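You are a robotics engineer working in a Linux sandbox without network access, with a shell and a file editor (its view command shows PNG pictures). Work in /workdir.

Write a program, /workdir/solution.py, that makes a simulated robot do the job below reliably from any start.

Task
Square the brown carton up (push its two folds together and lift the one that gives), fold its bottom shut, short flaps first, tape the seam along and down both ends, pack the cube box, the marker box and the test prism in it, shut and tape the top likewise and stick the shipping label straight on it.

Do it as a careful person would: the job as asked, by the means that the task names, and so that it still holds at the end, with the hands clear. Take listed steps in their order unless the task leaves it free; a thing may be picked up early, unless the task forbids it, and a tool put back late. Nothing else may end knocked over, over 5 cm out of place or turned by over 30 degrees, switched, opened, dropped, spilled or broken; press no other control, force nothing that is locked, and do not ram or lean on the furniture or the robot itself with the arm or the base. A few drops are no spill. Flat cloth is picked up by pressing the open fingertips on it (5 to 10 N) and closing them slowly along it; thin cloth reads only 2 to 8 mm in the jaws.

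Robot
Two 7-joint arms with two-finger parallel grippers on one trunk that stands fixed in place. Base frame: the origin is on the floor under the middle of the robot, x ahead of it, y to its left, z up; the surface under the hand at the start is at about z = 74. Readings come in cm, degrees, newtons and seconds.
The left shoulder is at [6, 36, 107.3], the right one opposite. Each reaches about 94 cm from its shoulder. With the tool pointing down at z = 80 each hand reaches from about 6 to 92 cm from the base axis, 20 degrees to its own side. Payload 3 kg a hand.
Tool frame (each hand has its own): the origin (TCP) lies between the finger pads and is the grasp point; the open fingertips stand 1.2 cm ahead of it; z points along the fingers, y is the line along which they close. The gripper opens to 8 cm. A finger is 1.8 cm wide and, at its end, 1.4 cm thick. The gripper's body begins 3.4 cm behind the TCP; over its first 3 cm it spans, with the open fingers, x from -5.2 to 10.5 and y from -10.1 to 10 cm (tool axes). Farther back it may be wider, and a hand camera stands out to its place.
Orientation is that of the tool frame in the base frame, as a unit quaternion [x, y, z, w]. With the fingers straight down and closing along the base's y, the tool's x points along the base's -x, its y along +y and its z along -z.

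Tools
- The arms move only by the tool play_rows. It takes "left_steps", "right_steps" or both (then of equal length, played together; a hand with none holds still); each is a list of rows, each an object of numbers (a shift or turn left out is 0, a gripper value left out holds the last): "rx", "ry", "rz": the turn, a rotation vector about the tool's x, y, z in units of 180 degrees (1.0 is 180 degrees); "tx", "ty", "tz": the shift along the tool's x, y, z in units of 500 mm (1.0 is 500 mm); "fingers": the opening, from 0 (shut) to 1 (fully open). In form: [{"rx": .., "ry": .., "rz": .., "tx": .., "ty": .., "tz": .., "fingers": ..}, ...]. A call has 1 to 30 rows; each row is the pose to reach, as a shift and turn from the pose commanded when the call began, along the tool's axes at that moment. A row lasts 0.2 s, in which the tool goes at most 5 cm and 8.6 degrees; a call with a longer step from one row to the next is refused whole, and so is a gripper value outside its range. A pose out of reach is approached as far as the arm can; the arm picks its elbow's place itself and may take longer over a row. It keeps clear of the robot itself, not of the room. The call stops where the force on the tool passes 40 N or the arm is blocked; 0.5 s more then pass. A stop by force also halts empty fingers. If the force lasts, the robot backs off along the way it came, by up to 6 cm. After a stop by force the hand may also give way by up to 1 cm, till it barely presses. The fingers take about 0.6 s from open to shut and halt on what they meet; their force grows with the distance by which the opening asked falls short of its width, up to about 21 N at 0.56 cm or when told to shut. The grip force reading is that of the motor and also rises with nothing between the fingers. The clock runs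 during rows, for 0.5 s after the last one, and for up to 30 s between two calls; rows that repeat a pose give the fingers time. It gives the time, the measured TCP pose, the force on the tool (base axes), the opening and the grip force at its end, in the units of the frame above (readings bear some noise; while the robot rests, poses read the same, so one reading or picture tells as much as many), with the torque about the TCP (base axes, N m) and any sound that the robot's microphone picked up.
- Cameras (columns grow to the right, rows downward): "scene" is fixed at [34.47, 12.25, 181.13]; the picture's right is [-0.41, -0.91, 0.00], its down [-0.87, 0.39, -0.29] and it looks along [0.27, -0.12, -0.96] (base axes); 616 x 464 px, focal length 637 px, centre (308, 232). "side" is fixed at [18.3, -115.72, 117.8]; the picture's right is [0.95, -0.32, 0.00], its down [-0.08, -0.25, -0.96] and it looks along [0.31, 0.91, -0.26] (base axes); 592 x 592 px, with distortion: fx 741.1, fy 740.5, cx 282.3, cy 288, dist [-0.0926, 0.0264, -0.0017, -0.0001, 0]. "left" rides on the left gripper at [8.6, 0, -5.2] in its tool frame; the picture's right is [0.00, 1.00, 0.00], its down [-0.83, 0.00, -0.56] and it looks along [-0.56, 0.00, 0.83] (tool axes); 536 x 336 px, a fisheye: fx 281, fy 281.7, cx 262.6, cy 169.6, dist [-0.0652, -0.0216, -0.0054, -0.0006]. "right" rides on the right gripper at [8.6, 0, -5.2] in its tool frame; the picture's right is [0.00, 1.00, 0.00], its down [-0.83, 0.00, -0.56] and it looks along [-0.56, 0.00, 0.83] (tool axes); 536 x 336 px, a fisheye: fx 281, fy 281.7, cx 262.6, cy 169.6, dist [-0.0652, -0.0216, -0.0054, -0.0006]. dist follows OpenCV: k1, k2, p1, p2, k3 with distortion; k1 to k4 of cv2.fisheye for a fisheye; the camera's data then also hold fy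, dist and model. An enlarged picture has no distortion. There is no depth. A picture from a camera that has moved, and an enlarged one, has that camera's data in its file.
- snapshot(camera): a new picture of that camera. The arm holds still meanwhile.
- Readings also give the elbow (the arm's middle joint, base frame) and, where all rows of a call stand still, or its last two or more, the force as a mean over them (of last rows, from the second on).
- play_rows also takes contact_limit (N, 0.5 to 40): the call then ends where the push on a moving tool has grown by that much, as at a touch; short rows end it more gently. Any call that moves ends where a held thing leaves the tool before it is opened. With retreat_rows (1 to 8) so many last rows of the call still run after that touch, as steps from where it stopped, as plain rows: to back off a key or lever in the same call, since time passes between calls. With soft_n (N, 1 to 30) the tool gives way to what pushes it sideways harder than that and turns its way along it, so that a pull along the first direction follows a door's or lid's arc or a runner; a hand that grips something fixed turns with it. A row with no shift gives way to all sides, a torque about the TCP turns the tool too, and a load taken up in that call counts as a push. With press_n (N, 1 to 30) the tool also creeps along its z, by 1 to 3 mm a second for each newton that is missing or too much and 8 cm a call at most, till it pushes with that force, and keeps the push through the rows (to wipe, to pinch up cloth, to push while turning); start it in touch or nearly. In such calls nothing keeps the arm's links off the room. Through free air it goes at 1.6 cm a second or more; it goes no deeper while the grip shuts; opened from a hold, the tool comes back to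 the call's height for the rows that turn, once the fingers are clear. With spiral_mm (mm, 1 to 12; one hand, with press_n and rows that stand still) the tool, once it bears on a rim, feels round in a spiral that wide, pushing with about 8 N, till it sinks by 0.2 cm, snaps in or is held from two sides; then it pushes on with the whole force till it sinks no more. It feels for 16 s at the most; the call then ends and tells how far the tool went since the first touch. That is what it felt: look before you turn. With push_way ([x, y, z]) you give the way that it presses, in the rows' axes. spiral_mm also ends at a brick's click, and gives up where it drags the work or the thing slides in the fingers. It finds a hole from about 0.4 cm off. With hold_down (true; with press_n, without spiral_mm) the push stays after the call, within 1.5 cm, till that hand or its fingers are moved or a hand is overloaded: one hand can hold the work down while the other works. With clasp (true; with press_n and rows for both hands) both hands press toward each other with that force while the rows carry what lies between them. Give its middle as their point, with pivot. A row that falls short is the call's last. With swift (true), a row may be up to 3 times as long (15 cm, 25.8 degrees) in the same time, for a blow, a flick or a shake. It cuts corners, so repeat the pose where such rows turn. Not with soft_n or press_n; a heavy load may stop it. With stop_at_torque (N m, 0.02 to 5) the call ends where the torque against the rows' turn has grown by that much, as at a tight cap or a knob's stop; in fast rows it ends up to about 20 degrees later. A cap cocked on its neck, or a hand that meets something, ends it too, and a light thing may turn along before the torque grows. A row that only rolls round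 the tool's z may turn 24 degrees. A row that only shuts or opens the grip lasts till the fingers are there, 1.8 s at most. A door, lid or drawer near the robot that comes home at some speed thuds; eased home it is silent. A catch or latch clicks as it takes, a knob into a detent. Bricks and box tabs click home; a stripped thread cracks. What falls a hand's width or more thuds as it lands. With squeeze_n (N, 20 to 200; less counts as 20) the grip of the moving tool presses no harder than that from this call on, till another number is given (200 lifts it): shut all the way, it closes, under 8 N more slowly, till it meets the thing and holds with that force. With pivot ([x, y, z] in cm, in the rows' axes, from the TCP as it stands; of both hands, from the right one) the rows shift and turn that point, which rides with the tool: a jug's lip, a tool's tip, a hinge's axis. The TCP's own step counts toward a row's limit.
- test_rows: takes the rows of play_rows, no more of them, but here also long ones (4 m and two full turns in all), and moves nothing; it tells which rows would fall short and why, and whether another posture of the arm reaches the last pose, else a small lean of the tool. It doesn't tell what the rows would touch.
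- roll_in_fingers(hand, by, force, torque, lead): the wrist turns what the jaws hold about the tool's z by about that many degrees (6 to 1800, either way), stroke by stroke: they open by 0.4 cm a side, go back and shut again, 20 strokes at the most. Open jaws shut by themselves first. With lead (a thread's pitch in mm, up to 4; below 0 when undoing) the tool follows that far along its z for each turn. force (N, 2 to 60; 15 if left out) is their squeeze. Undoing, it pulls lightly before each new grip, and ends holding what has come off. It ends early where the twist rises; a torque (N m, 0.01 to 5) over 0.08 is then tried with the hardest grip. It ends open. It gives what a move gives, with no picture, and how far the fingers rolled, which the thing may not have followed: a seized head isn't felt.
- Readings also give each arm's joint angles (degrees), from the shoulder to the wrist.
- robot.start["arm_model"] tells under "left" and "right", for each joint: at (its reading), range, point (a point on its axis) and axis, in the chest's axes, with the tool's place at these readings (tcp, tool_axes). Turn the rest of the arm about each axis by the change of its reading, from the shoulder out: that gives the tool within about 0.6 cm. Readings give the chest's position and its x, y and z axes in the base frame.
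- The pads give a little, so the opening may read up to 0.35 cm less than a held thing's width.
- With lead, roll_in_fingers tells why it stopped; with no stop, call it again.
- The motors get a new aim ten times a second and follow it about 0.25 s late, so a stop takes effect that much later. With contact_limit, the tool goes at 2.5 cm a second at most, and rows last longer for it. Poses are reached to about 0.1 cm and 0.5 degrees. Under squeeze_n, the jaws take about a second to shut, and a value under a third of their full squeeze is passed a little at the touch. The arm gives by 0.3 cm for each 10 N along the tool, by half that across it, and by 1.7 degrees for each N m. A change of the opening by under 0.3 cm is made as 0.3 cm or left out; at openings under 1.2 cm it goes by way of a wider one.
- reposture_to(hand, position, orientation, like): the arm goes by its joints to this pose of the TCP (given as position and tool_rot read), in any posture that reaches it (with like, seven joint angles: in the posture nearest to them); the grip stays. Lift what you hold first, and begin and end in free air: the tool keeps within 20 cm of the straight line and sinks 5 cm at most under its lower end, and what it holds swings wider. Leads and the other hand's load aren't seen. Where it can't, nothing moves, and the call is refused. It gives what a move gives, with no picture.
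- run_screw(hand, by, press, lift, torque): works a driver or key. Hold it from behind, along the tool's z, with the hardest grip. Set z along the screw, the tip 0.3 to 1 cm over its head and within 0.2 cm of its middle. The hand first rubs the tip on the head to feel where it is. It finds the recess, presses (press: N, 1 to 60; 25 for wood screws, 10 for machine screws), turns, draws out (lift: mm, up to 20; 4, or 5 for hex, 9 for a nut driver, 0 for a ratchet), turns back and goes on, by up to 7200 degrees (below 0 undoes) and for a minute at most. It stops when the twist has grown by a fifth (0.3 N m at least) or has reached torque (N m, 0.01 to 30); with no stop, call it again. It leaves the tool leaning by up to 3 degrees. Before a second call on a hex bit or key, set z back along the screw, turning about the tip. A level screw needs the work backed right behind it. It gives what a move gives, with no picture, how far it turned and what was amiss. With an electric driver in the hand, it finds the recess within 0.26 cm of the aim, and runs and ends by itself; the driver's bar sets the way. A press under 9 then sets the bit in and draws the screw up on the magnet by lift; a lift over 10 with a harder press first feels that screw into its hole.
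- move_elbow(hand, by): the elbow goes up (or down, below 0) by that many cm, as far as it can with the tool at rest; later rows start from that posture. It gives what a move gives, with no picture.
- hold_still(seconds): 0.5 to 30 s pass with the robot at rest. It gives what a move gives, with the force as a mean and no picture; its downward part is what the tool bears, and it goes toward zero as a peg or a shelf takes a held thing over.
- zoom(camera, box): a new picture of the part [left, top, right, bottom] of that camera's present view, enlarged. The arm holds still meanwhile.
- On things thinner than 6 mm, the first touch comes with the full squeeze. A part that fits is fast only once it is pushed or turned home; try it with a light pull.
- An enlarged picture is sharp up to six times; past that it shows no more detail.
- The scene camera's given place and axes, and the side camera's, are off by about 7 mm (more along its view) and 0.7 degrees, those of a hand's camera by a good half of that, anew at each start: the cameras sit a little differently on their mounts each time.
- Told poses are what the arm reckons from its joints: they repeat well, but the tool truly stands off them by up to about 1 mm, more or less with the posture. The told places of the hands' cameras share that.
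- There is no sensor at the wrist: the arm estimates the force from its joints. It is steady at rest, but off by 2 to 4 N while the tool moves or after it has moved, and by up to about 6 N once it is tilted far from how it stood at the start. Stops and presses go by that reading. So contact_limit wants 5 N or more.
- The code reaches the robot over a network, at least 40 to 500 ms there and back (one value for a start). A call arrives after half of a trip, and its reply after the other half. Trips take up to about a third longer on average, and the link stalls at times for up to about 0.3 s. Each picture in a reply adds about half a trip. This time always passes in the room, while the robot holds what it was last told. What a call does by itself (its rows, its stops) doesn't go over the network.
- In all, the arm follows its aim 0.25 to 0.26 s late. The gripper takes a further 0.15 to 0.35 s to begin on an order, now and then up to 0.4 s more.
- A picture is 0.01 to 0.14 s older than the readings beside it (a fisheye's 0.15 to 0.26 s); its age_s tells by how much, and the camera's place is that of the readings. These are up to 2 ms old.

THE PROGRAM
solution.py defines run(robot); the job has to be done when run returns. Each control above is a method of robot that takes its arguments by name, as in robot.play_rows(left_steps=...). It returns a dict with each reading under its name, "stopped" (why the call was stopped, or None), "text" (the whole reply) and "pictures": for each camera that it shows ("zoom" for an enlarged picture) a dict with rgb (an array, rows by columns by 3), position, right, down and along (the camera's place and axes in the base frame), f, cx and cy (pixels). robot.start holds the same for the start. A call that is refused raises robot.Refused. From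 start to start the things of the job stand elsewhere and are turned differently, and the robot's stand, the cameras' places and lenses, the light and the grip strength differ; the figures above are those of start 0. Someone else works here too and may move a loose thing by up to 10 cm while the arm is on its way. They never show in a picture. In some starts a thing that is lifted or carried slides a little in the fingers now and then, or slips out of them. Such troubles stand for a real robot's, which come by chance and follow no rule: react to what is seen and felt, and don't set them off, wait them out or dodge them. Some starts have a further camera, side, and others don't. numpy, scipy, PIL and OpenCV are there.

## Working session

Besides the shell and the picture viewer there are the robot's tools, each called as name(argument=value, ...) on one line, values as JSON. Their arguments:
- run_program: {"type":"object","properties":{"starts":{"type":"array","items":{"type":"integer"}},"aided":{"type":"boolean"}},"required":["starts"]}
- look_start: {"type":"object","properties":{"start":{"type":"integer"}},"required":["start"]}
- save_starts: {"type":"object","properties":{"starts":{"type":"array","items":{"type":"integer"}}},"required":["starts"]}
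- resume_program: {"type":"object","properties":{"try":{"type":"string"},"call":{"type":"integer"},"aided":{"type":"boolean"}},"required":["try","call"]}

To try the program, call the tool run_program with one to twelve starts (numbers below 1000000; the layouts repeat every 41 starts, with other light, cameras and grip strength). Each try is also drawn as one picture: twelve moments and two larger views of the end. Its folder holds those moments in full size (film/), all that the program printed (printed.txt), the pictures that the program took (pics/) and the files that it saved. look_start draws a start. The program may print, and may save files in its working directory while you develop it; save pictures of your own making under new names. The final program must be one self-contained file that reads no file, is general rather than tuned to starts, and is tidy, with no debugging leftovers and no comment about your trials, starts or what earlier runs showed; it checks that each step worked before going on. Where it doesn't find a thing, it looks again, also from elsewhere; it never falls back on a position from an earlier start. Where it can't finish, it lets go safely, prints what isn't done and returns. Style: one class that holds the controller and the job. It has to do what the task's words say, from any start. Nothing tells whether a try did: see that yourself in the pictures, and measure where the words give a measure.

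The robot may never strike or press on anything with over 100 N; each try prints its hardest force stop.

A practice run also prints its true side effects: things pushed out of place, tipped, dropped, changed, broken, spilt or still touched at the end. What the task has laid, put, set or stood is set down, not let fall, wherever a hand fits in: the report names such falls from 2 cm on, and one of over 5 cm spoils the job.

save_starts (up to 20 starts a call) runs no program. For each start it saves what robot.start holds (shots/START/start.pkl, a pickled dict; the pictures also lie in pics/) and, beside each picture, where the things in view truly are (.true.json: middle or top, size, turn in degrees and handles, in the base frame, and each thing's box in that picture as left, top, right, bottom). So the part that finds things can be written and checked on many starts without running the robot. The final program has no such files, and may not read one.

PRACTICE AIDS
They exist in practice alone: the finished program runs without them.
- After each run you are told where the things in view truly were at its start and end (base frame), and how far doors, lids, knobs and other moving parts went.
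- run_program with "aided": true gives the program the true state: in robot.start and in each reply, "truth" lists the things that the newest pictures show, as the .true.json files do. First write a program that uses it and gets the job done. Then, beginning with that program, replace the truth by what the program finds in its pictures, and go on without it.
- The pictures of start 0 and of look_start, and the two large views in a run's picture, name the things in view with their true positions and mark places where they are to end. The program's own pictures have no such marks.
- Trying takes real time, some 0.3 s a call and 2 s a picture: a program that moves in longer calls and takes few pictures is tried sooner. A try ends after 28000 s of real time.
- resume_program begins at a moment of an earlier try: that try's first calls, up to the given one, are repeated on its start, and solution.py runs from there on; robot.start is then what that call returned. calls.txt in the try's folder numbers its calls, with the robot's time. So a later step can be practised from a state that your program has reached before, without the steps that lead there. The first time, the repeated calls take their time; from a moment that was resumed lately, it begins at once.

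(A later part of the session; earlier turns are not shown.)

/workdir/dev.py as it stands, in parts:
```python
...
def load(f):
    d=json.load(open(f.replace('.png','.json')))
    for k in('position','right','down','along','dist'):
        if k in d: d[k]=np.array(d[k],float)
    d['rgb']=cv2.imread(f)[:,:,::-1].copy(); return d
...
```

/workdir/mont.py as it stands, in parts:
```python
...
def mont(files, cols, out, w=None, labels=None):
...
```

```bash
cd /workdir && for f in sq.py e5.py e6.py su.py e8.py e9.py e10.py fl.py e12.py e14.py e15.py gn.py e16.py e19.py e20.py e22.py e23.py dev.py mont.py ortho.py lay.py ks2.py ks3.py; do echo "#### $f"; cat $f; done
```

```text
#### sq.py
def carton(b):
    c=b.T['brown carton']; C=A(c['centre']); C[2]=74; u=rot(Z,c['yaw'])@X; return C,u,np.cross(Z,u)
def cradle(C,u,th,tau=22,w=4.,depth=None):
    """tool pose: lower pad at the right wall, upper tip on the top wall"""
    top=.7+16*sd(th); d=w*sd(tau) if depth is None else depth
    if th>90-tau: a=11+(top-d-.35)*cd(th)/sd(th)+.35/sd(th)
    else: a=11+16*cd(th)+.35*sd(th)-(d-.35-.35*cd(th))*sd(tau)/cd(tau)
    R=frame(-Z*cd(tau)-u*sd(tau),y=-u); return C+u*a+Z*(top-d)+R@A([0,w/2,-1.2]),R
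def stop(C,u,t,a=-11.,h=.25):
    R=frame(-Z*cd(t)+u*sd(t),x=-u); return C+u*a+Z*(h+1.8*sd(t))+R@A([.9,0,-1.2]),R
#### e5.py
def run(robot):
    b=Bot(robot); b.snap('scene'); C,u,v=carton(b); print(C,u)
    R=frame(-Z,y=-u); p=C+u*8
    b.go(right=[(p+Z*10,R,8),(p+Z*3,R)],hold=3); b.go(right=(p+Z*1.5,R),step=.2,contact_limit=6); b.st('touch')
    b.go(right=(None,None),hold=6,press_n=8); b.st('press'); p=b.cmd['right'][0]
    b.go(right=([59,-8,p[2]],DOWN),step=1,press_n=8); b.st('dragged'); b.go(right=(b.cmd['right'][0]+Z*8,None)); b.snap('scene'); b.angles()
    C,u,v=carton(b)
    pl,RL=stop(C,u,3,-11.6); pr,RR=cradle(C,u,2,depth=.6)
    b.go(left=[(pl+Z*12,RL,5),(pl+Z*2,RL)],right=[(pr+u*1.2+Z*12,RR,4),(pr+u*1.2+Z*2,RR)],hold=3)
    b.go(left=(pl,RL),right=(pr+u*1.2,RR),step=.7,hold=3); b.st('down')
    b.go(left=stop(C,u,3,-11),right=(pr,RR),step=.5,hold=3); b.st('near'); b.snap('side'); b.angles()
    b.go(right=(pr-u*1.5,RR),step=.3,hold=3); b.st('push'); b.angles(); b.q()
    pre=lambda t:np.interp(t,[2,14,45],[1.5,1.5,.3])
    for a,e in((2,8),(8,20),(20,44),(44,60),(60,76)):
        ts=np.arange(a,e+1,2)
        b.go(right=[(cradle(C,u,t,depth=.6)[0]-u*pre(t),RR) for t in ts],left=[stop(C,u,np.interp(t,[14,50],[3,25])) for t in ts],step=1,hold=2); b.st(f'th{e}'); b.angles()
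    b.snap('side'); b.angles(); b.q()
#### e6.py
def run(robot):
    b=Bot(robot); b.snap('side'); C,u,v=carton(b); b.angles()
    RR=cradle(C,u,80)[1]
    def release():
        b.go(right=[(cradle(C,u,t)[0]+Z*.6,RR) for t in np.arange(132,68,-4)]+[(cradle(C,u,70)[0]+Z*3+u*2,RR)],step=1); b.wait(1); b.snap('side'); b.angles('released')
    release(); b.wait(20); b.snap('side'); b.angles('20s'); C,u,v=carton(b); t0=b.T['right wall']['now']
    b.go(right=[(cradle(C,u,t0)[0]+Z*2+u*1,RR),(cradle(C,u,t0)[0]+Z*.2,RR)],step=.5,hold=2); b.st('seat'); b.angles()
    b.go(right=[(cradle(C,u,t)[0]+Z*.2,RR) for t in np.linspace(t0,134,22)],step=1,hold=2); b.st('over'); b.angles()
    b.wait(30); b.st('held'); release()
#### su.py
def standup(C,u,goal,tau=25):
    """tool poses that stand the lying tube up, gripped by its upper flap; goal = middle of the standing tube"""
    v=np.cross(Z,u); K=np.column_stack([u,v,Z]); g=A([0,-11.3,8.2]); mid=C+Z*8.35
    Rg=frame(Y*cd(tau)-Z*sd(tau),x=X); R1=frame(Y,x=X); K1=rot(Z,-180)@rot(X,-90)
    corners=A([[i*11.4,j*13.1,k*8.35] for i in(-1,1) for j in(-1,1) for k in(-1,1)])
    out=[(mid+K@(g-Rg[:,2]*8),K@Rg),(mid+K@g,K@Rg)]; yaw0=np.degrees(np.arctan2(u[1],u[0])); carry=[]
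    for f in np.linspace(0,1,13)[1:]:
        Kf=rot(Z,yaw0+(-180-yaw0)*f)@rot(X,-90*min(1,f*1.2)); c=mid+(A([*goal,0])-mid)*f; c[2]=74-(corners@Kf.T)[:,2].min()+2.5*min(1,f*4)
        carry.append((c+Kf@g,Kf@(rot(X,-tau*max(0,1-f*3))@R1)))
    return out,carry
#### e8.py
def run(robot):
    b=Bot(robot); b.snap('side'); C,u,v=carton(b); b.angles()
    out,carry=standup(C,u,[52,-5]); pre=(out[0][0]+Z*12,out[0][1])
    b.go(right=(b.cmd['right'][0]+Z*12,None,4),left=([50,30,107],DOWN,0))
    Q=rank('right',[pre]+out+carry,show=1); goq(b,'right',Q[0])
    b.go(right=out,step=2,hold=3); b.st('at flap'); b.snap('side'); b.angles()
    b.grip(right=0); b.st('gripped'); b.snap('side'); b.angles()
    b.go(right=carry[:5],step=1.5,turn=4,hold=2); b.st(); b.snap('side'); b.angles()
    b.go(right=carry[5:],step=1.5,turn=4,hold=3); b.st(); b.snap('side'); b.angles(); b.q()
    p,R=carry[-1]
    for dz in(1,2,2.5):
        b.go(right=(p-Z*dz,R),step=.3,hold=2); b.st(); b.snap('side'); b.angles()
    b.grip(right=3); b.go(right=(p+Z*8,R),step=1); b.snap('side'); b.angles('standing'); print(b.T['front wall'] if 'front wall' in b.T else '',b.T['back wall'],b.T['brown carton'])
#### e9.py
def run(robot):
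    b=Bot(robot); b.snap('side'); c=standing(b); H=A([c[0],c[1],92.2]); print(H)
    def tip(s,a,r=6.5,d=0):
        R=frame(-Z,x=Y*s); return H+Y*s*(8+r*sd(a)-d)+Z*r*cd(a)-R@A([.9,0,1.2]),R
    up=lambda w,z:(w[0]+Z*z,w[1],0)
    b.go(left=up(tip(1,0,d=-8),8),right=up(tip(-1,0,d=-8),8)); b.q()
    b.go(left=[up(tip(1,0,d=.7),6),tip(1,0,d=.7)],right=[up(tip(-1,0,d=.7),6),tip(-1,0,d=.7)],step=1.5,hold=3); b.st('in'); b.q()
    a0=0
    for a in(5,10,20,30,45,60,90):
        b.go(left=[tip(1,x) for x in np.linspace(a0,a,5)],right=[tip(-1,x) for x in np.linspace(a0,a,5)],step=1,hold=3); b.st(a); b.snap('side'); b.angles(); a0=a
    b.go(left=[tip(1,x,r=6.5+(90-x)/30) for x in np.linspace(90,10,12)]+[up(tip(1,0),10)],right=[tip(-1,x,r=6.5+(90-x)/30) for x in np.linspace(90,10,12)]+[up(tip(-1,0),10)],step=1,hold=3); b.snap('side'); b.angles('released')
#### e10.py
def shortpath(H,e,R,amax=125,pre=.35):
    out=[]
    for a in np.r_[0,np.arange(4,90,6),90,np.arange(95,amax+1,5)]:
        rad=sd(a)*e+cd(a)*Z; n=-cd(a)*e+sd(a)*Z
        if a<=90: tip=H+7.65*rad+.35*n-.6*e-Z*np.interp(a,[0,25,60],[pre,pre,.15])
        else: tip=H+5.65*rad+.35*n+1.4*e-Z*.15
        out.append((a,(tip+Z*1.2,R)))
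    return out
def run(robot):
    b=Bot(robot); b.snap('side'); c=standing(b); print(c)
    for k,t in b.T.items():
        if 'flap' in k or 'wall' in k: print(k,t['centre'],t.get('size'),t.get('yaw'))
    R=frame(-Z,x=-Y)
    b.go(left=([50,28,110],None))
    for e in(X,-X):
        H=A([c[0],c[1]+2,91.85])-e*11; P=shortpath(H,e,R); p0=P[0][1][0]
        b.go(right=[(p0+Z*5,R,0),(p0+Z*1.5,R)],step=2,hold=3); b.st('above')
        b.go(right=(p0,R),step=.3,hold=3); b.st('on edge')
        a0=0
        for a1 in(10,22,46,90,110,125):
            b.go(right=[w for a,w in P if a0<a<=a1],step=.8,hold=3); b.st(a1); a0=a1
            if e[0]>0 or a1 in(22,125): b.snap('side'); b.angles()
        if e[0]<0: b.wait(10)
        b.go(right=[w for a,w in P if 90<=a<125][::-1]+[(b.cmd['right'][0]+Z*14+e*2,R)],step=1.5,hold=3); b.snap('side'); b.angles('released')
#### fl.py
def standing(b):
    T=b.T; c=(A(T['left wall']['centre'])+T['right wall']['centre'])/2; return c
def pair_gap(QL,QR):
    a=KIN['left'].balls(QL)[:,6:]; c=KIN['right'].balls(QR)[:,6:]
    D=np.linalg.norm(a[:,:,None]-c[:,None],axis=-1)-KIN['left'].rad[6:,None]-KIN['right'].rad[6:]; i=np.unravel_index(D.argmin(),D.shape); return round(D.min(),1),i[0],i[1]+6,i[2]+6
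def pusher(H,o,half,a,r,lean,gap=0,side=0):
    """closed fingers on the outer face of a flap folded in by a; o = outward"""
    R=frame(-Z*cd(lean)-o*sd(lean),x=o); n=o*cd(a)+Z*sd(a); e=-o*sd(a)+Z*cd(a)
    edge=.9 if n@R[:,0]<0 else -.9
    return H+o*half+e*r+n*(.35+gap)-R@A([edge*min(1,abs(n@R[:,0])*5),0,1.2]),R
#### e12.py
def longpose(H,o,a,out=0):
    lean=np.interp(a,[5,45],[0,40]); R=frame(-Z*cd(lean)-o*sd(lean),x=o); n=o*cd(a)+Z*sd(a); e=-o*sd(a)+Z*cd(a); P=H+o*(8+out)+n*.35-n*np.interp(a,[20,90],[0,.25])
    lag=np.interp(a,[-47,-20],[0,.15])
    if a<=0: return P+e*8-Z*(1.5+lag)-R@A([-.9,0,1.2]),R
    if a<=50: return P+e*(6.5-lag)-R@A([-.9,0,1.2]),R
    return P+e*(4.7-lag)-R@A([.9,0,1.2]),R
def run(robot):
    b=Bot(robot); b.snap('side'); c=standing(b); print(c); H=A([c[0],c[1],92.2]); S={'left':Y,'right':-Y}; aa=np.r_[np.arange(-45,90,5),90]
    pre={h:[(longpose(H,o,-47,1.5)[0]+Z*8,longpose(H,o,-47)[1]),longpose(H,o,-47,1.5)] for h,o in S.items()}
    b.go(**pre,step=2.5,hold=3); b.st(); b.q(); a0=-99
    for a1 in(-30,-15,0,10,20,30,50,70,90):
        b.go(**{h:[longpose(H,o,a) for a in aa if a0<a<=a1] for h,o in S.items()},step=1,hold=3); b.st(a1); a0=a1; b.snap('side'); b.angles()
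        if abs(b.T['left wall']['now']-90)>15: return
    b.wait(30); b.st()
    b.go(**{h:[longpose(H,o,a) for a in aa[::-1] if a>=35]+[(b.cmd[h][0]+Z*14+o*14,None)] for h,o in S.items()},step=1,hold=3); b.snap('side'); b.angles('released')
#### e14.py
def longpose(H,o,a,out=0):
    lean=np.interp(a,[5,45],[0,40]); R=frame(-Z*cd(lean)-o*sd(lean),x=o); n=o*cd(a)+Z*sd(a); e=-o*sd(a)+Z*cd(a); P=H+o*(8+out)+n*.35-n*np.interp(a,[20,90],[0,.25])
    lag=np.interp(a,[-47,-20],[0,.15])
    if a<=0: return P+e*8-Z*(1.5+lag)-R@A([-.9,0,1.2]),R
    if a<=50: return P+e*(6.5-lag)-R@A([-.9,0,1.2]),R
    return P+e*(4.7-lag)-R@A([.9,0,1.2]),R
def over(H,e,R,a,r=4.5):
    rad=sd(a)*e+cd(a)*Z; n=-cd(a)*e+sd(a)*Z
    return (H+r*rad+1.4*e if a>=90 else H+(r+2.8)*rad-1.4*e)+.35*n-Z*.15+Z*1.2,R
def run(robot):
    b=Bot(robot); R=frame(-Z,x=-Y)
    for e,steps,t in((X,(130,140,150,155),8),(-X,(150,),8)):
        b.snap('side'); c=standing(b); print(c)
        H=A([c[0],c[1]+2,91.85])-e*11; p0=over(H,e,R,70)[0]
        b.go(right=[(p0+Z*10,R,0),(p0+Z*1,R)],step=2,hold=2); a0=65
        for a1 in steps:
            b.go(right=[over(H,e,R,a) for a in np.arange(a0+5,a1+1,5)],step=.8,hold=3); b.st(a1); a0=a1; b.snap('side'); b.angles()
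        b.wait(t); b.st()
        b.go(right=[over(H,e,R,a) for a in np.arange(a0,79,-5)]+[(p0+Z*10,R)],step=1.5,hold=3); b.snap('side'); b.angles('released')
    c=standing(b); print(c); H=A([c[0],c[1],92.2]); S={'left':Y,'right':-Y}; aa=np.r_[np.arange(-45,90,5),90]
    pre={h:[(longpose(H,o,-47,1.5)[0]+Z*8,longpose(H,o,-47)[1]),longpose(H,o,-47,1.5)] for h,o in S.items()}
    b.go(**pre,step=2.5,hold=3); a0=-99
    for a1 in(0,20,35,50,70,90):
        r=b.go(**{h:[longpose(H,o,a) for a in aa if a0<a<=a1] for h,o in S.items()},step=1,hold=3); b.st(a1); a0=a1; b.snap('side'); b.angles()
        if abs(b.T['left wall']['now']-90)>15 or r['stopped']: return
    b.wait(10); b.st()
    b.go(**{h:[longpose(H,o,a) for a in aa[::-1] if a>=35]+[(b.cmd[h][0]+Z*14+o*14,None)] for h,o in S.items()},step=1,hold=3); b.snap('side'); b.angles('released')
#### e15.py
def run(robot):
    b=Bot(robot); b.sidepic=b.snap('side'); c=standing(b); b.q(); top=92.55
    b.go(left=([46,14,108],frame(-Z,x=Y),5),right=([53,-34,108],None,4.5),hold=2); b.q()
    hold=A([c[0]-7,c[1],top+1.2])
    Q=rank('left',[(hold+Z*14,DOWN),(hold,DOWN)],show=1); goq(b,'left',Q[0])
    g=b.T['red tape gun']; G=rot(Z,g['yaw']); p=A(g['handles'][0])+G@GRIP; R=G@GT
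    far=c[0]+11.35+1.5; w0=gun([far+2,c[1],top-5.5],0)
    path=[(p+Z*12,R),(p,R),(p+Z*14,R),gun([far,-30,top],0),gun([far+2,c[1],top+3],0),w0,gun([far,c[1],top+1.5],0),gun([c[0],c[1],top+1.5],30),gun([c[0]-12,c[1],top+1.5],60),gun([c[0]-13,c[1],top-5],60)]
    Q=rank('right',path,show=2); goq(b,'right',Q[0])
    b.go(right=(p,R),left=(hold+Z*6,DOWN),step=2,hold=3); b.grip(right=0); gst(b,'gripped')
    b.go(left=(hold,DOWN),step=.7,hold=3); b.st(); b.snap('side'); b.angles()
    b.go(left=(hold-Z*.5,DOWN),step=.7,hold=3); b.st(); b.snap('side'); b.angles()
    b.go(right=path[2:5],step=2,turn=5,hold=3); b.snap('side'); gst(b,'above'); b.q()
    b.go(right=w0,step=1.5,hold=3); b.snap('side'); gst(b,'at wall'); side_zoom(b,[far,c[1],top-3])
#### gn.py
ROLLER=A([23.4,-3.45,0]); GRIP=A([5.0,0,0.3]); GT=frame(-Z,x=-X)
def gun(roller,psi,t=-X):
    gx=-Z*cd(psi)-t*sd(psi); gy=-t*cd(psi)+Z*sd(psi); G=np.column_stack([gx,gy,np.cross(gx,gy)])
    return A(roller)+G@(GRIP-ROLLER),G@GT
def gst(b,tag):
    g=b.T.get('red tape gun',{}); p,R=b.pose('right'); G=R@GT.T
    hd=G.T@(A(g['handles'][0])-p)+GRIP; ce=G.T@(A(g['centre'])-p)+GRIP
    print(f'[{b.n}]',tag,'roller',p+G@(ROLLER-GRIP),'F',b.force('right'),'M',b.r['right_torque'],'hd',hd,'ce',ce,'L',b.force('left'))
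def side_zoom(b,P,half=60):
    u=project(b.sidepic,P)[0]; return b.zoom('side',[u[0]-half,u[1]-half,u[0]+half,u[1]+half])
def raise_gun(p,G,nose,n=12):
    """poses that turn the lying gun upright while its nose stays on the table"""
    N=A([24.5,-3.6,-2.9]); n0=p+G@(N-GRIP); y0=np.degrees(np.arctan2(G[1,0],G[0,0])); out=[]
    for f in np.linspace(0,1,n+1)[1:]:
        Gf=rot(Z,y0+(-90-y0)*min(1,f*1.3))@rot(Y,90*f); c=n0+(A([*nose,74])-n0)*f; c[2]=74.1+3*max(0,f-.6)
        out.append((c+Gf@(GRIP-N),Gf@GT))
    return out
#### e16.py
def run(robot):
    b=Bot(robot); b.sidepic=b.snap('side'); c=standing(b); top=92.55; hold=A([c[0]-7,c[1],top+1.2])
    p,R=b.pose('right'); P=raise_gun(p,R@GT.T,[62,-45])
    b.go(left=(hold-Z*.8,DOWN),step=.7,hold=3); b.st()
    for k in(2,6,12):
        b.go(right=P[{2:0,6:2,12:6}[k]:k],step=2,turn=5,hold=2); b.snap('side'); gst(b,k)
    far=c[0]+11.35+1.5; w0=gun([far+1.5,c[1],top-5.5],0)
    b.go(right=[gun([far,-30,top],0),gun([far+2,c[1],top+3],0),w0],step=2,turn=5,hold=3); b.snap('side'); gst(b,'at wall'); b.q()
    for d in(.8,.4,0,-.4,-.8,-1.2):
        b.go(right=gun([far+d,c[1],top-5.5],0),step=.3,hold=3); b.snap('side'); gst(b,d); b.angles()
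    side_zoom(b,[far,c[1],top-3])
#### e19.py
def run(robot):
    b=Bot(robot); b.sidepic=b.snap('side'); c=A([53.3,-5.05]); top=92.55; xe=64.7; xn=41.95; r=1.15
    def at(x,z,psi): return gun([x,c[1],z],psi)
    b.go(right=[at(xe+r-.4,87.05,0),at(xe+r-.4,top+r+.3,0)],step=.5,hold=1); b.snap('side'); gst(b,'up')
    b.go(right=at(xe-1.5,top+r+.3,-3),step=.4,hold=2); b.snap('side'); gst(b,'over'); side_zoom(b,[xe-2,c[1],top],35)
    b.go(right=at(xe-2,top+r-.3,-5),step=.3,hold=2); b.snap('side'); gst(b,'down')
    for x in(60,57,54):
        b.go(right=at(x,top+r-.3,-5),step=.5,hold=2); b.snap('side'); gst(b,x)
    side_zoom(b,[xe-6,c[1],top],50)
#### e20.py
def run(robot):
    b=Bot(robot); b.sidepic=b.snap('side'); c=A([53.3,-5.05]); top=92.55; xe=64.7; xn=41.95; r=1.3
    def at(x,z,psi): return gun([x,c[1],z],psi)
    b.go(right=at(53.5,top+r-.35,3),step=.5,hold=2); gst(b,'s')
    p,R=b.pose('left'); b.go(left=(p+Z*3,R),step=.5,hold=2); b.snap('side'); b.angles('left up'); gst(b,58)
    H=A([c[0]+2,c[1],92.2]); w=pusher(H,Y,8,90,2.3,40,0)
    b.go(left=(p+A([-3,14,8]),R,0))
    Q=rank('left',[(w[0]+A([0,8,8]),w[1]),w],show=1,other=A(b.r['right_joint angles'])); goq(b,'left',Q[0])
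    b.go(left=[(w[0]+Z,w[1]),(w[0]-Z*.45,w[1])],step=1.5,hold=3); b.st('B')
    b.go(right=at(xn+.8,top+r-.35,5),step=.6,hold=2); b.snap('side'); gst(b,'near edge'); b.angles(); b.q()
    b.go(right=[at(xn,top+r,5),at(xn-r-.2,top+r,30),at(xn-r-.2,top,60)],step=1,turn=4,hold=2); b.snap('side'); gst(b,'round'); b.q()
    b.go(right=at(xn-r+.3,top-.6,60),step=.3,hold=2); b.snap('side'); gst(b,'press')
    b.go(right=at(xn-r+.3,top-5.5,60),step=.5,hold=2); b.snap('side'); gst(b,'down'); b.q(); b.angles(); side_zoom(b,[xn,c[1],top-2],45)
#### e22.py
def run(robot):
    b=Bot(robot); b.sidepic=b.snap('side'); c=A([53.3,-5.05]); top=92.55; xe=64.7; xn=41.95; r=1.3
    def at(x,z,psi): return gun([x,c[1],z],psi)
    def mv(tag,*w,**k):
        b.go(right=list(w),hold=2,**k); b.snap('side'); gst(b,tag); print('      C',b.T['brown carton']['centre'],b.T['brown carton']['yaw'],b.T['brown carton']['tilt'],[b.T[k+' bottom flap']['now'] for k in('front','back')])
    p,R=b.pose('left'); b.go(left=[(p+A([-2,3,4]),R),(p+A([-3,25,12]),R)],step=2)
    p,R=b.pose('right'); b.go(right=(p+Z*1,R),step=.5,hold=3); b.sync('right'); gst(b,'free')
    mv('down',at(53,top+r-.35,0),step=.4)
    mv('near edge',at(xn+.8,top+r-.35,5),step=.6)
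    mv('tilt',at(xn+.5,top+r-.3,25),step=.6,turn=3)
    mv('edge',at(xn-.6,top+r-.35,25),step=.3)
    mv('past',at(xn-1.6,top+r-.35,40),step=.3,turn=3)
    mv('turn',at(xn-1.8,top+r-.35,68),step=.3,turn=3); side_zoom(b,[xn,c[1],top-2],45)
    mv('low',at(xn-1.6,top-.6,68),step=.3); 
    mv('wall',at(xn-.6,top-3,68),step=.3); side_zoom(b,[xn,c[1],top-2],45)
    mv('wall2',at(xn+.4,top-5.8,68),step=.3); side_zoom(b,[xn,c[1],top-2],45); b.q()
    for psi in(58,48,38): mv(psi,at(xn+.6,top-5.8,psi),step=.3,turn=2)
    side_zoom(b,[xn,c[1],top-2],45)
    mv('away',at(xn-3,top-5.8,38),step=.5); side_zoom(b,[xn,c[1],top-2],45)
#### e23.py
import pickle
def run(robot):
    b=Bot(robot); out=[]
    b.go(left=([34,18,116],DOWN),right=([34,-28,116],DOWN),hold=3)
    for h in('left','right'): p=b.snap(h); out.append((h,p,dict(b.T),{k:v for k,v in b.r.items() if k!='pictures'}))
    b.go(right=([50,-12,116],DOWN),left=([50,30,108],DOWN),hold=3)
    for h in('right','left'): p=b.snap(h); out.append((h,p,dict(b.T),{k:v for k,v in b.r.items() if k!='pictures'}))
    pickle.dump(out,open('survey.pkl','wb'))
#### dev.py
import json, numpy as np, cv2, pickle
from lib import *
def load(f):
    d=json.load(open(f.replace('.png','.json')))
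    for k in('position','right','down','along','dist'):
        if k in d: d[k]=np.array(d[k],float)
    d['rgb']=cv2.imread(f)[:,:,::-1].copy(); return d
def ray(p,u):
    a=(u[0]-p['cx'])/p['f']; b=(u[1]-p['cy'])/p.get('fy',p['f'])
    if p.get('model')=='fisheye':
        K=np.array([[p['f'],0,p['cx']],[0,p['fy'],p['cy']],[0,0,1]]); a,b=cv2.fisheye.undistortPoints(np.array([[u]],float),K,p['dist'])[0,0]
    elif p.get('model'):
        K=np.array([[p['f'],0,p['cx']],[0,p['fy'],p['cy']],[0,0,1]]); a,b=cv2.undistortPoints(np.array([[u]],float),K,p['dist'])[0,0]
    return a*p['right']+b*p['down']+p['along']
def onz(p,u,z):
    d=ray(p,u); return p['position']+d*(z-p['position'][2])/d[2]
#### mont.py
import sys, cv2, numpy as np
import os
if __name__=="__main__" and os.path.exists(sys.argv[1]): os.remove(sys.argv[1])
def mont(files, cols, out, w=None, labels=None):
    ims=[cv2.imread(f) if isinstance(f,str) else f for f in files]
    h0,w0=ims[0].shape[:2]
    w=w or w0; h=int(h0*w/w0)
    o=[]
    for i,im in enumerate(ims):
        s=min(w/im.shape[1],h/im.shape[0])
        r=cv2.resize(im,(int(im.shape[1]*s),int(im.shape[0]*s)),interpolation=cv2.INTER_AREA if s<1 else cv2.INTER_CUBIC)
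        c=np.zeros((h,w,3),np.uint8); c[:r.shape[0],:r.shape[1]]=r
        l=labels[i] if labels else (files[i][-28:] if isinstance(files[i],str) else str(i))
        cv2.putText(c,l,(3,14),0,0.45,(0,0,0),3);cv2.putText(c,l,(3,14),0,0.45,(0,255,255),1)
        o.append(c)
    while len(o)%cols: o.append(np.zeros_like(o[0]))
    cv2.imwrite(out,np.vstack([np.hstack(o[i:i+cols]) for i in range(0,len(o),cols)]))
if __name__=='__main__':
    mont(sys.argv[4:],int(sys.argv[2]),sys.argv[1],int(sys.argv[3]))
#### ortho.py
from dev import *
from mont import mont
import sys
def ortho(p,z=74,x0=20,x1=115,y0=-70,y1=65,s=3.5):
    xs=np.arange(x1,x0,-1/s); ys=np.arange(y1,y0,-1/s)
    P=np.stack([*np.meshgrid(xs,ys,indexing='ij'),np.full((len(xs),len(ys)),z)],-1)
    u=project(p,P.reshape(-1,3)).reshape(len(xs),len(ys),2).astype(np.float32)
    im=cv2.remap(p['rgb'][:,:,::-1],u[...,0],u[...,1],cv2.INTER_LINEAR)
    for x in range(20,120,20): cv2.line(im,(0,int((x1-x)*s)),(12,int((x1-x)*s)),(0,255,0))
    for y in range(-60,70,20): cv2.line(im,(int((y1-y)*s),len(xs)-12),(int((y1-y)*s),len(xs)),(0,255,0))
    return im
if __name__=='__main__':
    L=list(map(int,sys.argv[1:]))
    mont([ortho(load(f'shots/{i}/pics/000_scene.png')) for i in L],5,'v/a.png',400,[str(i) for i in L])
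#### lay.py
import json,glob,numpy as np
from lib import *
def truth(s):
    T={}
    for f in sorted(glob.glob(f'shots/{s}/pics/*.true.json')):
        d=json.load(open(f))
        for t in (d if isinstance(d,list) else d['things']): T[t['name'].replace('brown carton ','')]=t
    if 'brown carton' not in T:
        w=T.get('right wall') or T.get('back wall') or T.get('left wall'); v=-A(w['axis']); u=np.cross(v,Z)
        off={'right':11,'back':27,'left':5}[w['name'].split()[2]]
        T['brown carton']=dict(centre=list(A(w['pivot'])-u*off),yaw=float(np.degrees(np.arctan2(u[1],u[0]))))
    return T
def rect(t):
    c=A(t['centre'][:2]); a,b=t['size'][:2]; R=rot(Z,t['yaw'])[:2,:2]
    return A([c+R@A([i*a/2,j*b/2]) for i,j in((1,1),(-1,1),(-1,-1),(1,-1))])
if __name__=='__main__':
    import cv2
    ims=[]
    for s in range(40):
        T=truth(s); im=np.full((270,390,3),255,np.uint8); f=lambda P:np.int32([[195-p[1]*2.8,270-(p[0]-22)*2.8] for p in P])
        c=T['brown carton']; C=A(c['centre'][:2]); R=rot(Z,c['yaw'])[:2,:2]
        cv2.fillPoly(im,[f([C+R@A(p) for p in((-11,-13.1),(27,-13.1),(27,13.1),(-11,13.1))])],(90,140,190))
        cv2.polylines(im,[f([C+R@A(p) for p in((5,-13.1),(5,-5))])],0,(0,0,0))
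        for n,t in T.items():
            if 'size' in t and 'centre' in t and n!='brown carton':
                col={'cube box':(160,160,160),'marker box':(200,80,0),'test prism':(0,200,255),'shipping label':(0,0,0),'red tape gun':(0,0,255)}.get(n,(0,160,0))
                cv2.polylines(im,[f(rect(t))],1,col,2)
        for x in(40,60,80,100): cv2.line(im,tuple(f([(x,70)])[0]),tuple(f([(x,66)])[0]),(0,0,0))
        cv2.line(im,tuple(f([(22,0)])[0]),tuple(f([(28,0)])[0]),(0,0,0))
        cv2.putText(im,str(s),(5,20),0,.7,(0,0,0),2); cv2.rectangle(im,(0,0),(389,269),(200,200,200)); ims.append(im)
    cv2.imwrite('v/a.png',np.vstack([np.hstack(ims[i:i+5]) for i in range(0,40,5)]))
    print(sorted({n for s in range(40) for n in truth(s)}))
#### ks2.py
from ks import *
def lp(H,o,a,lmax,r=4.2):
    lean=np.interp(a,[5,45],[0,lmax]); R=frame(-Z*cd(lean)-o*sd(lean),x=o); n=o*cd(a)+Z*sd(a); e=-o*sd(a)+Z*cd(a); P=H+o*8+n*.35
    return P+e*(7 if a<=20 else r)-R@A([0,0,1.2]),R
def ph(xe,xc,yc,phi,top,tau=30):
    t=A([-cd(phi),sd(phi),0]); s=np.cross(t,Z); c=A([xc,yc,top]); L=xe+37
    R=rot(Y,30); boxes=[(A([L+7.6,-15,87.2])+R@X*3,R,A([3,27,15.3])),(A([xe+30,22,77.7]),np.eye(3),A([10,10,3.8]))]
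    g=lambda a,z,psi:gun(c+t*a+Z*z,psi,t,tau); o={}
    aa=(-50,0,20,45,65,80)
    for nm,sg in(('Lfar',1),('Lnear',-1)):
        for lf,ln in((0,50),(25,25)):
            o[nm+str(lf)]=two([lp(c,s*sg,a,lf if sg>0 else ln) for a in aa],[lp(c,-s*sg,a,ln if sg>0 else lf) for a in aa],boxes)
    end=[g(9,1.3,65),g(12.6,0,65),g(12.6,-5.5,65),g(12.6,-5.5,35)]
    o['behind']=max(two([(c-t*5+Z*z,frame(-Z,x=xd)) for z in(3,1.3,1.2)],end,boxes) for xd in(s,-s,-t))
    return o
for xe,dx in((30,17),(40,12),(50,0)):
    for phi in(55,70,90,105):
        xc=xe+max(dx,11.35*abs(cd(phi))+8.35*sd(phi)+1)
        for yc in(-20,-10):
            a=ph(xe,xc,yc,phi,92.5); b=ph(xe,xc,yc,phi,84.8)
            print(xe,round(xc),yc,'phi',phi,' '.join('%s %5.1f'%kv for kv in a.items()),'|',' '.join('%5.1f'%v for v in b.values()),flush=True)
#### ks3.py
from ks import *
def pair(a,b,ib):
    BA=KIN['left'].balls(a[0][-1])[:,3:]; BB=KIN['right'].balls(b[0][ib].reshape(-1,7)).reshape(len(ib),-1,24,3)[:,:,3:]; r=KIN['left'].rad[3:]
    D=(np.linalg.norm(BA[None,:,None,:,None]-BB[:,None,:,None,:],axis=-1)-r[:,None]-r).min((0,3,4))
    S=np.minimum(np.minimum(a[1][:,None],b[1]),D); i,j=np.unravel_index(S.argmax(),S.shape); return S[i,j],D[i,j],a[0][-1,i],b[0][-1,j],b[0][0,j]
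for xe,xc in((30,47),(40,52),(50,59.5)):
  for yc in(-18,-10):
    for top in(92.5,84.8):
      for tau in(0,30):
        t=Y; s=X; c=A([xc,yc,top]); L=xe+37; R=rot(Y,30); boxes=[(A([L+7.6,-15,87.2])+R@X*3,R,A([3,27,15.3]))]
        g=lambda a,z,psi:gun(c+t*a+Z*z,psi,t,tau)
        tape=[g(-14,-5.5,-45),g(-12.5,1.5,-45),g(-9,1,0),g(2,1,0),g(8,1,5),g(8,1,65),g(12.6,0,65),g(12.6,-5.5,65),g(12.6,-5.5,35)]
        b=cands('right',tape,boxes,30); n=len(b[0]); ib=np.linspace(n-9,n-1,5).astype(int); res=[]
        for a in(-5,0):
            for nm,d in(('v',-Z),('L20',-Z*cd(20)-t*sd(20)),('N20',-Z*cd(20)+s*sd(20)),('F15',-Z*cd(15)-s*sd(15))):
                for xn,xd in(('-t',-t),('s',s),('-s',-s)):
                    A_=cands('left',[(c+t*a+Z*z,frame(d,x=xd)) for z in(2,1.2)],boxes,20)
                    if A_ is not None: res.append((*pair(A_,b,ib),a,nm,xn))
        res.sort(key=lambda r:-r[0])
        print(xe,yc,top,'tau',tau,'tape %.1f'%b[1][0],[(round(r[0],1),*r[5:]) for r in res[:3]],res[0][2].astype(int) if res else '',res[0][4].astype(int) if res else '',flush=True)
```

```bash
cd /workdir && ls shots/0 shots/0/pics runs runs/038_start1 && python -c "
import json
d=json.load(open('shots/0/pics/000_scene.true.json'))
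print(json.dumps(d)[:9000])
"
```

```text
runs:
003_start0
004_start0
005_start20
006_start20
007_start20
008_start20
009_start20
010_start20
011_start20
012_start0
013_start0
014_start20
015_start20
016_start20
017_start0
018_start0
019_start0
020_start0
021_start0
022_start0
023_start0
024_start0
025_start0
026_start0
027_start0
028_start0
029_start0
030_start0
031_start0
032_start0
033_start0
034_start0
035_start0
036_start0
037_start0
038_start1
038_start11
038_start23
038_start26
038_start30
038_start34
038_start39
038_start7

runs/038_start1:
calls.txt
film
film.png
pics
printed.txt
solution.py
survey.pkl

shots/0:
pics
start.pkl

shots/0/pics:
000_left.json
000_left.png
000_left.true.json
000_right.json
000_right.png
000_right.true.json
000_scene.json
000_scene.png
000_scene.true.json
000_side.json
000_side.png
000_side.true.json
{"time_s": 0.0, "things": [{"name": "brown carton", "centre": [59.2, -11.2, 74.2], "size": [22.0, 10.1, 0.4], "yaw": -86.0, "tilt": 0, "foot_top_z": [74.0, 74.3], "box": [307, 235, 417, 287]}, {"name": "cube box", "centre": [45.8, 42.3, 75.5], "size": [8.2, 5.4, 3.0], "yaw": -3.0, "tilt": 0, "foot_top_z": [74.0, 77.0], "box": [119, 404, 135, 460]}, {"name": "brown carton inside", "top": [54.8, -11.6, 82.3], "size": [20.8, 14.8], "yaw": -86.0}, {"name": "marker box", "centre": [51.3, 20.2, 75.7], "size": [9.0, 4.6, 3.4], "yaw": 110.0, "tilt": 0, "foot_top_z": [74.0, 77.4], "box": [195, 316, 256, 376]}, {"name": "test prism", "centre": [58.3, 35.9, 75.8], "size": [4.2, 10.0, 3.6], "yaw": 150.0, "tilt": 0, "foot_top_z": [74.0, 77.6], "box": [120, 332, 155, 361]}, {"name": "shipping label", "centre": [71.8, 23.9, 81.5], "size": [7.6, 11.4, 0.0], "yaw": -61.0, "tilt": 0, "foot_top_z": [81.4, 81.6], "box": [113, 197, 196, 274]}, {"name": "brown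 carton left bottom flap", "centre": [50.3, -8.9, 74.8], "handles": [[47.3, -11.7, 74.9]], "moves": "turns", "axis": [0.08, -1.0, 0.03], "pivot": [54.3, -8.6, 74.8], "now": 0.0, "shut_open": [90.0, 0.0], "box": [337, 241, 439, 325]}, {"name": "brown carton front bottom flap", "centre": [50.1, -11.9, 74.2], "handles": [[46.6, -8.6, 74.2]], "moves": "turns", "axis": [-0.08, 1.0, 0.0], "pivot": [54.2, -11.6, 74.2], "now": 0.0, "shut_open": [90.0, 0.0], "box": [338, 243, 469, 327]}, {"name": "brown carton left wall", "centre": [59.0, -8.2, 74.8], "moves": "turns", "axis": [-1.0, -0.08, 0.0], "pivot": [59.6, -16.2, 74.9], "now": 2.0, "shut_open": [90.0, 0.0], "box": [309, 197, 416, 284]}, {"name": "brown carton back bottom flap", "centre": [51.3, -27.9, 75.1], "handles": [[48.4, -31.7, 75.1]], "moves": "turns", "axis": [0.08, -1.0, 0.0], "pivot": [55.4, -27.6, 75.1], "now": 0.0, "shut_open": [90.0, 0.0], "box": [419, 221, 481, 282]}, {"name": "brown carton back wall", "centre": [60.4, -27.2, 75.1], "moves": "turns", "axis": [-1.0, -0.08, 0.0], "pivot": [61.3, -38.1, 74.9], "now": 178.0, "shut_open": [90.0, 0.0], "box": [397, 180, 477, 243]}, {"name": "brown carton right bottom flap", "centre": [51.9, -30.8, 74.5], "handles": [[48.5, -28.5, 74.4]], "moves": "turns", "axis": [-0.08, 1.0, -0.03], "pivot": [56.0, -30.5, 74.5], "now": -0.0, "shut_open": [90.0, 0.0]}, {"name": "brown carton right wall", "centre": [60.7, -30.2, 74.5], "moves": "turns", "axis": [-1.0, -0.08, 0.0], "pivot": [60.1, -22.2, 74.3], "now": 2.0, "shut_open": [90.0, 0.0]}, {"name": "brown carton left top flap", "centre": [67.7, -7.6, 74.8], "handles": [[70.9, -7.3, 74.8]], "moves": "turns", "axis": [-0.08, 1.0, -0.03], "pivot": [63.7, -7.9, 74.8], "now": 0.0, "shut_open": [90.0, 0.0], "box": [289, 159, 387,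 237]}, {"name": "brown carton front top flap", "centre": [68.3, -10.5, 74.2], "handles": [[71.5, -10.3, 74.2]], "moves": "turns", "axis": [0.08, -1.0, 0.0], "pivot": [64.3, -10.8, 74.2], "now": 0.0, "shut_open": [90.0, 0.0], "box": [288, 157, 385, 234]}, {"name": "brown carton back top flap", "centre": [69.5, -26.5, 75.1], "handles": [[72.8, -26.2, 75.1]], "moves": "turns", "axis": [-0.08, 1.0, 0.0], "pivot": [65.5, -26.8, 75.1], "now": 0.0, "shut_open": [90.0, 0.0], "box": [366, 116, 445, 185]}]}
```

View /workdir/start0/pics/000_scene.png

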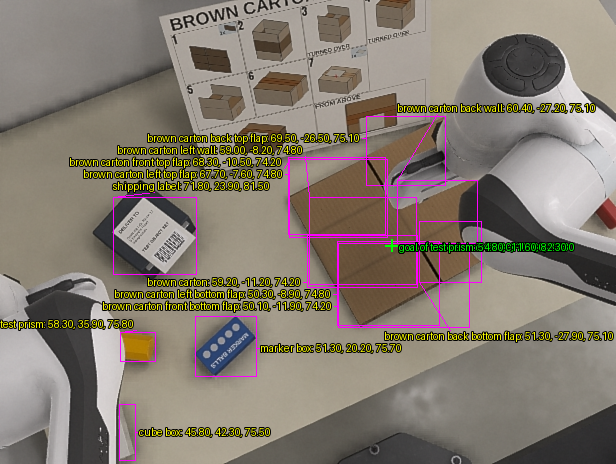

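```bash
cd /workdir && python - <<'E'
import pickle,cv2
from mont import mont
ims=[]
for s in (1,7,26):
    d=pickle.load(open(f'runs/038_start{s}/survey.pkl','rb'))
    for h,p,T,r in d: ims.append(p['rgb'][:,:,::-1].copy())
    print(s,{k:v for k,v in d[0][1].items() if k!='rgb'})
mont(ims,4,'v/a.png',480)
print(d[-1][3]['text'][:1500])
E
cat runs/038_start1/calls.txt
```

```text
1 {'position': array([ 25.38,  17.97, 121.15]), 'right': array([1.0e-04, 1.0e+00, 1.5e-03]), 'down': array([ 0.8272, -0.001 ,  0.5619]), 'along': array([ 0.5619,  0.0012, -0.8272]), 'f': 281.0, 'cx': 262.6, 'cy': 169.6, 'fy': 281.7, 'dist': array([-0.0652, -0.0216, -0.0054, -0.0006]), 'model': 'fisheye', 'age_s': 0.167}
7 {'position': array([ 25.42,  18.03, 121.14]), 'right': array([-6.e-04,  1.e+00, -2.e-04]), 'down': array([8.275e-01, 6.000e-04, 5.615e-01]), 'along': array([ 5.615e-01,  2.000e-04, -8.275e-01]), 'f': 281.0, 'cx': 262.6, 'cy': 169.6, 'fy': 281.7, 'dist': array([-0.0652, -0.0216, -0.0054, -0.0006]), 'model': 'fisheye', 'age_s': 0.229}
26 {'position': array([ 25.33,  17.94, 121.18]), 'right': array([-0.0013,  1.    , -0.0011]), 'down': array([0.8269, 0.0017, 0.5623]), 'along': array([ 5.623e-01, -1.000e-04, -8.269e-01]), 'f': 281.0, 'cx': 262.6, 'cy': 169.6, 'fy': 281.7, 'dist': array([-0.0652, -0.0216, -0.0054, -0.0006]), 'model': 'fisheye', 'age_s': 0.255}
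time: 5.7
left_position: [49.97, 30.04, 107.97]
left_tool_rot: [-0.001, 1.0, 0.0, 0.001]
left_force: [-0.1, -0.9, -1.5]
left_mean force: [0.0, -0.5, -0.66]
left_torque: [0.11, 0.07, 0.2]
left_grip_width: 8.0
left_gripper_force: 0.1
left_joint angles: [-0.8, -18.4, 8.0, 137.0, 2.9, 61.2, 5.5]
left_elbow: [3.79, 34.81, 139.88]
right_position: [50.01, -11.93, 116.01]
right_tool_rot: [0.0, 1.0, -0.001, 0.0]
right_force: [-0.9, -2.5, 0.0]
right_mean force: [-0.11, -1.37, -0.13]
right_torque: [0.2, -0.14, -0.14]
right_grip_width: 8.0
right_gripper_force: 0.0
right_joint angles: [17.1, -10.9, 10.7, 117.5, 2.1, 73.3, 27.0]
right_elbow: [7.5, -34.01, 139.89]
left joints allow a turn about the tool's z of: [220.0, -120.0]
right joints allow a turn about the tool's z of: [90.0, -240.0]
chest position: [-0.01, 0.01, 107.3]
chest axes: [[1.0, 0.0, 0.0001], [0.0, 1.0, 0.0], [-0.0001, 0.0, 1.0]]
1 2.9 s play_rows
2 3.1 s snapshot
3 3.5 s snapshot
4 6.2 s play_rows
5 6.5 s snapshot
6 6.8 s snapshot
```

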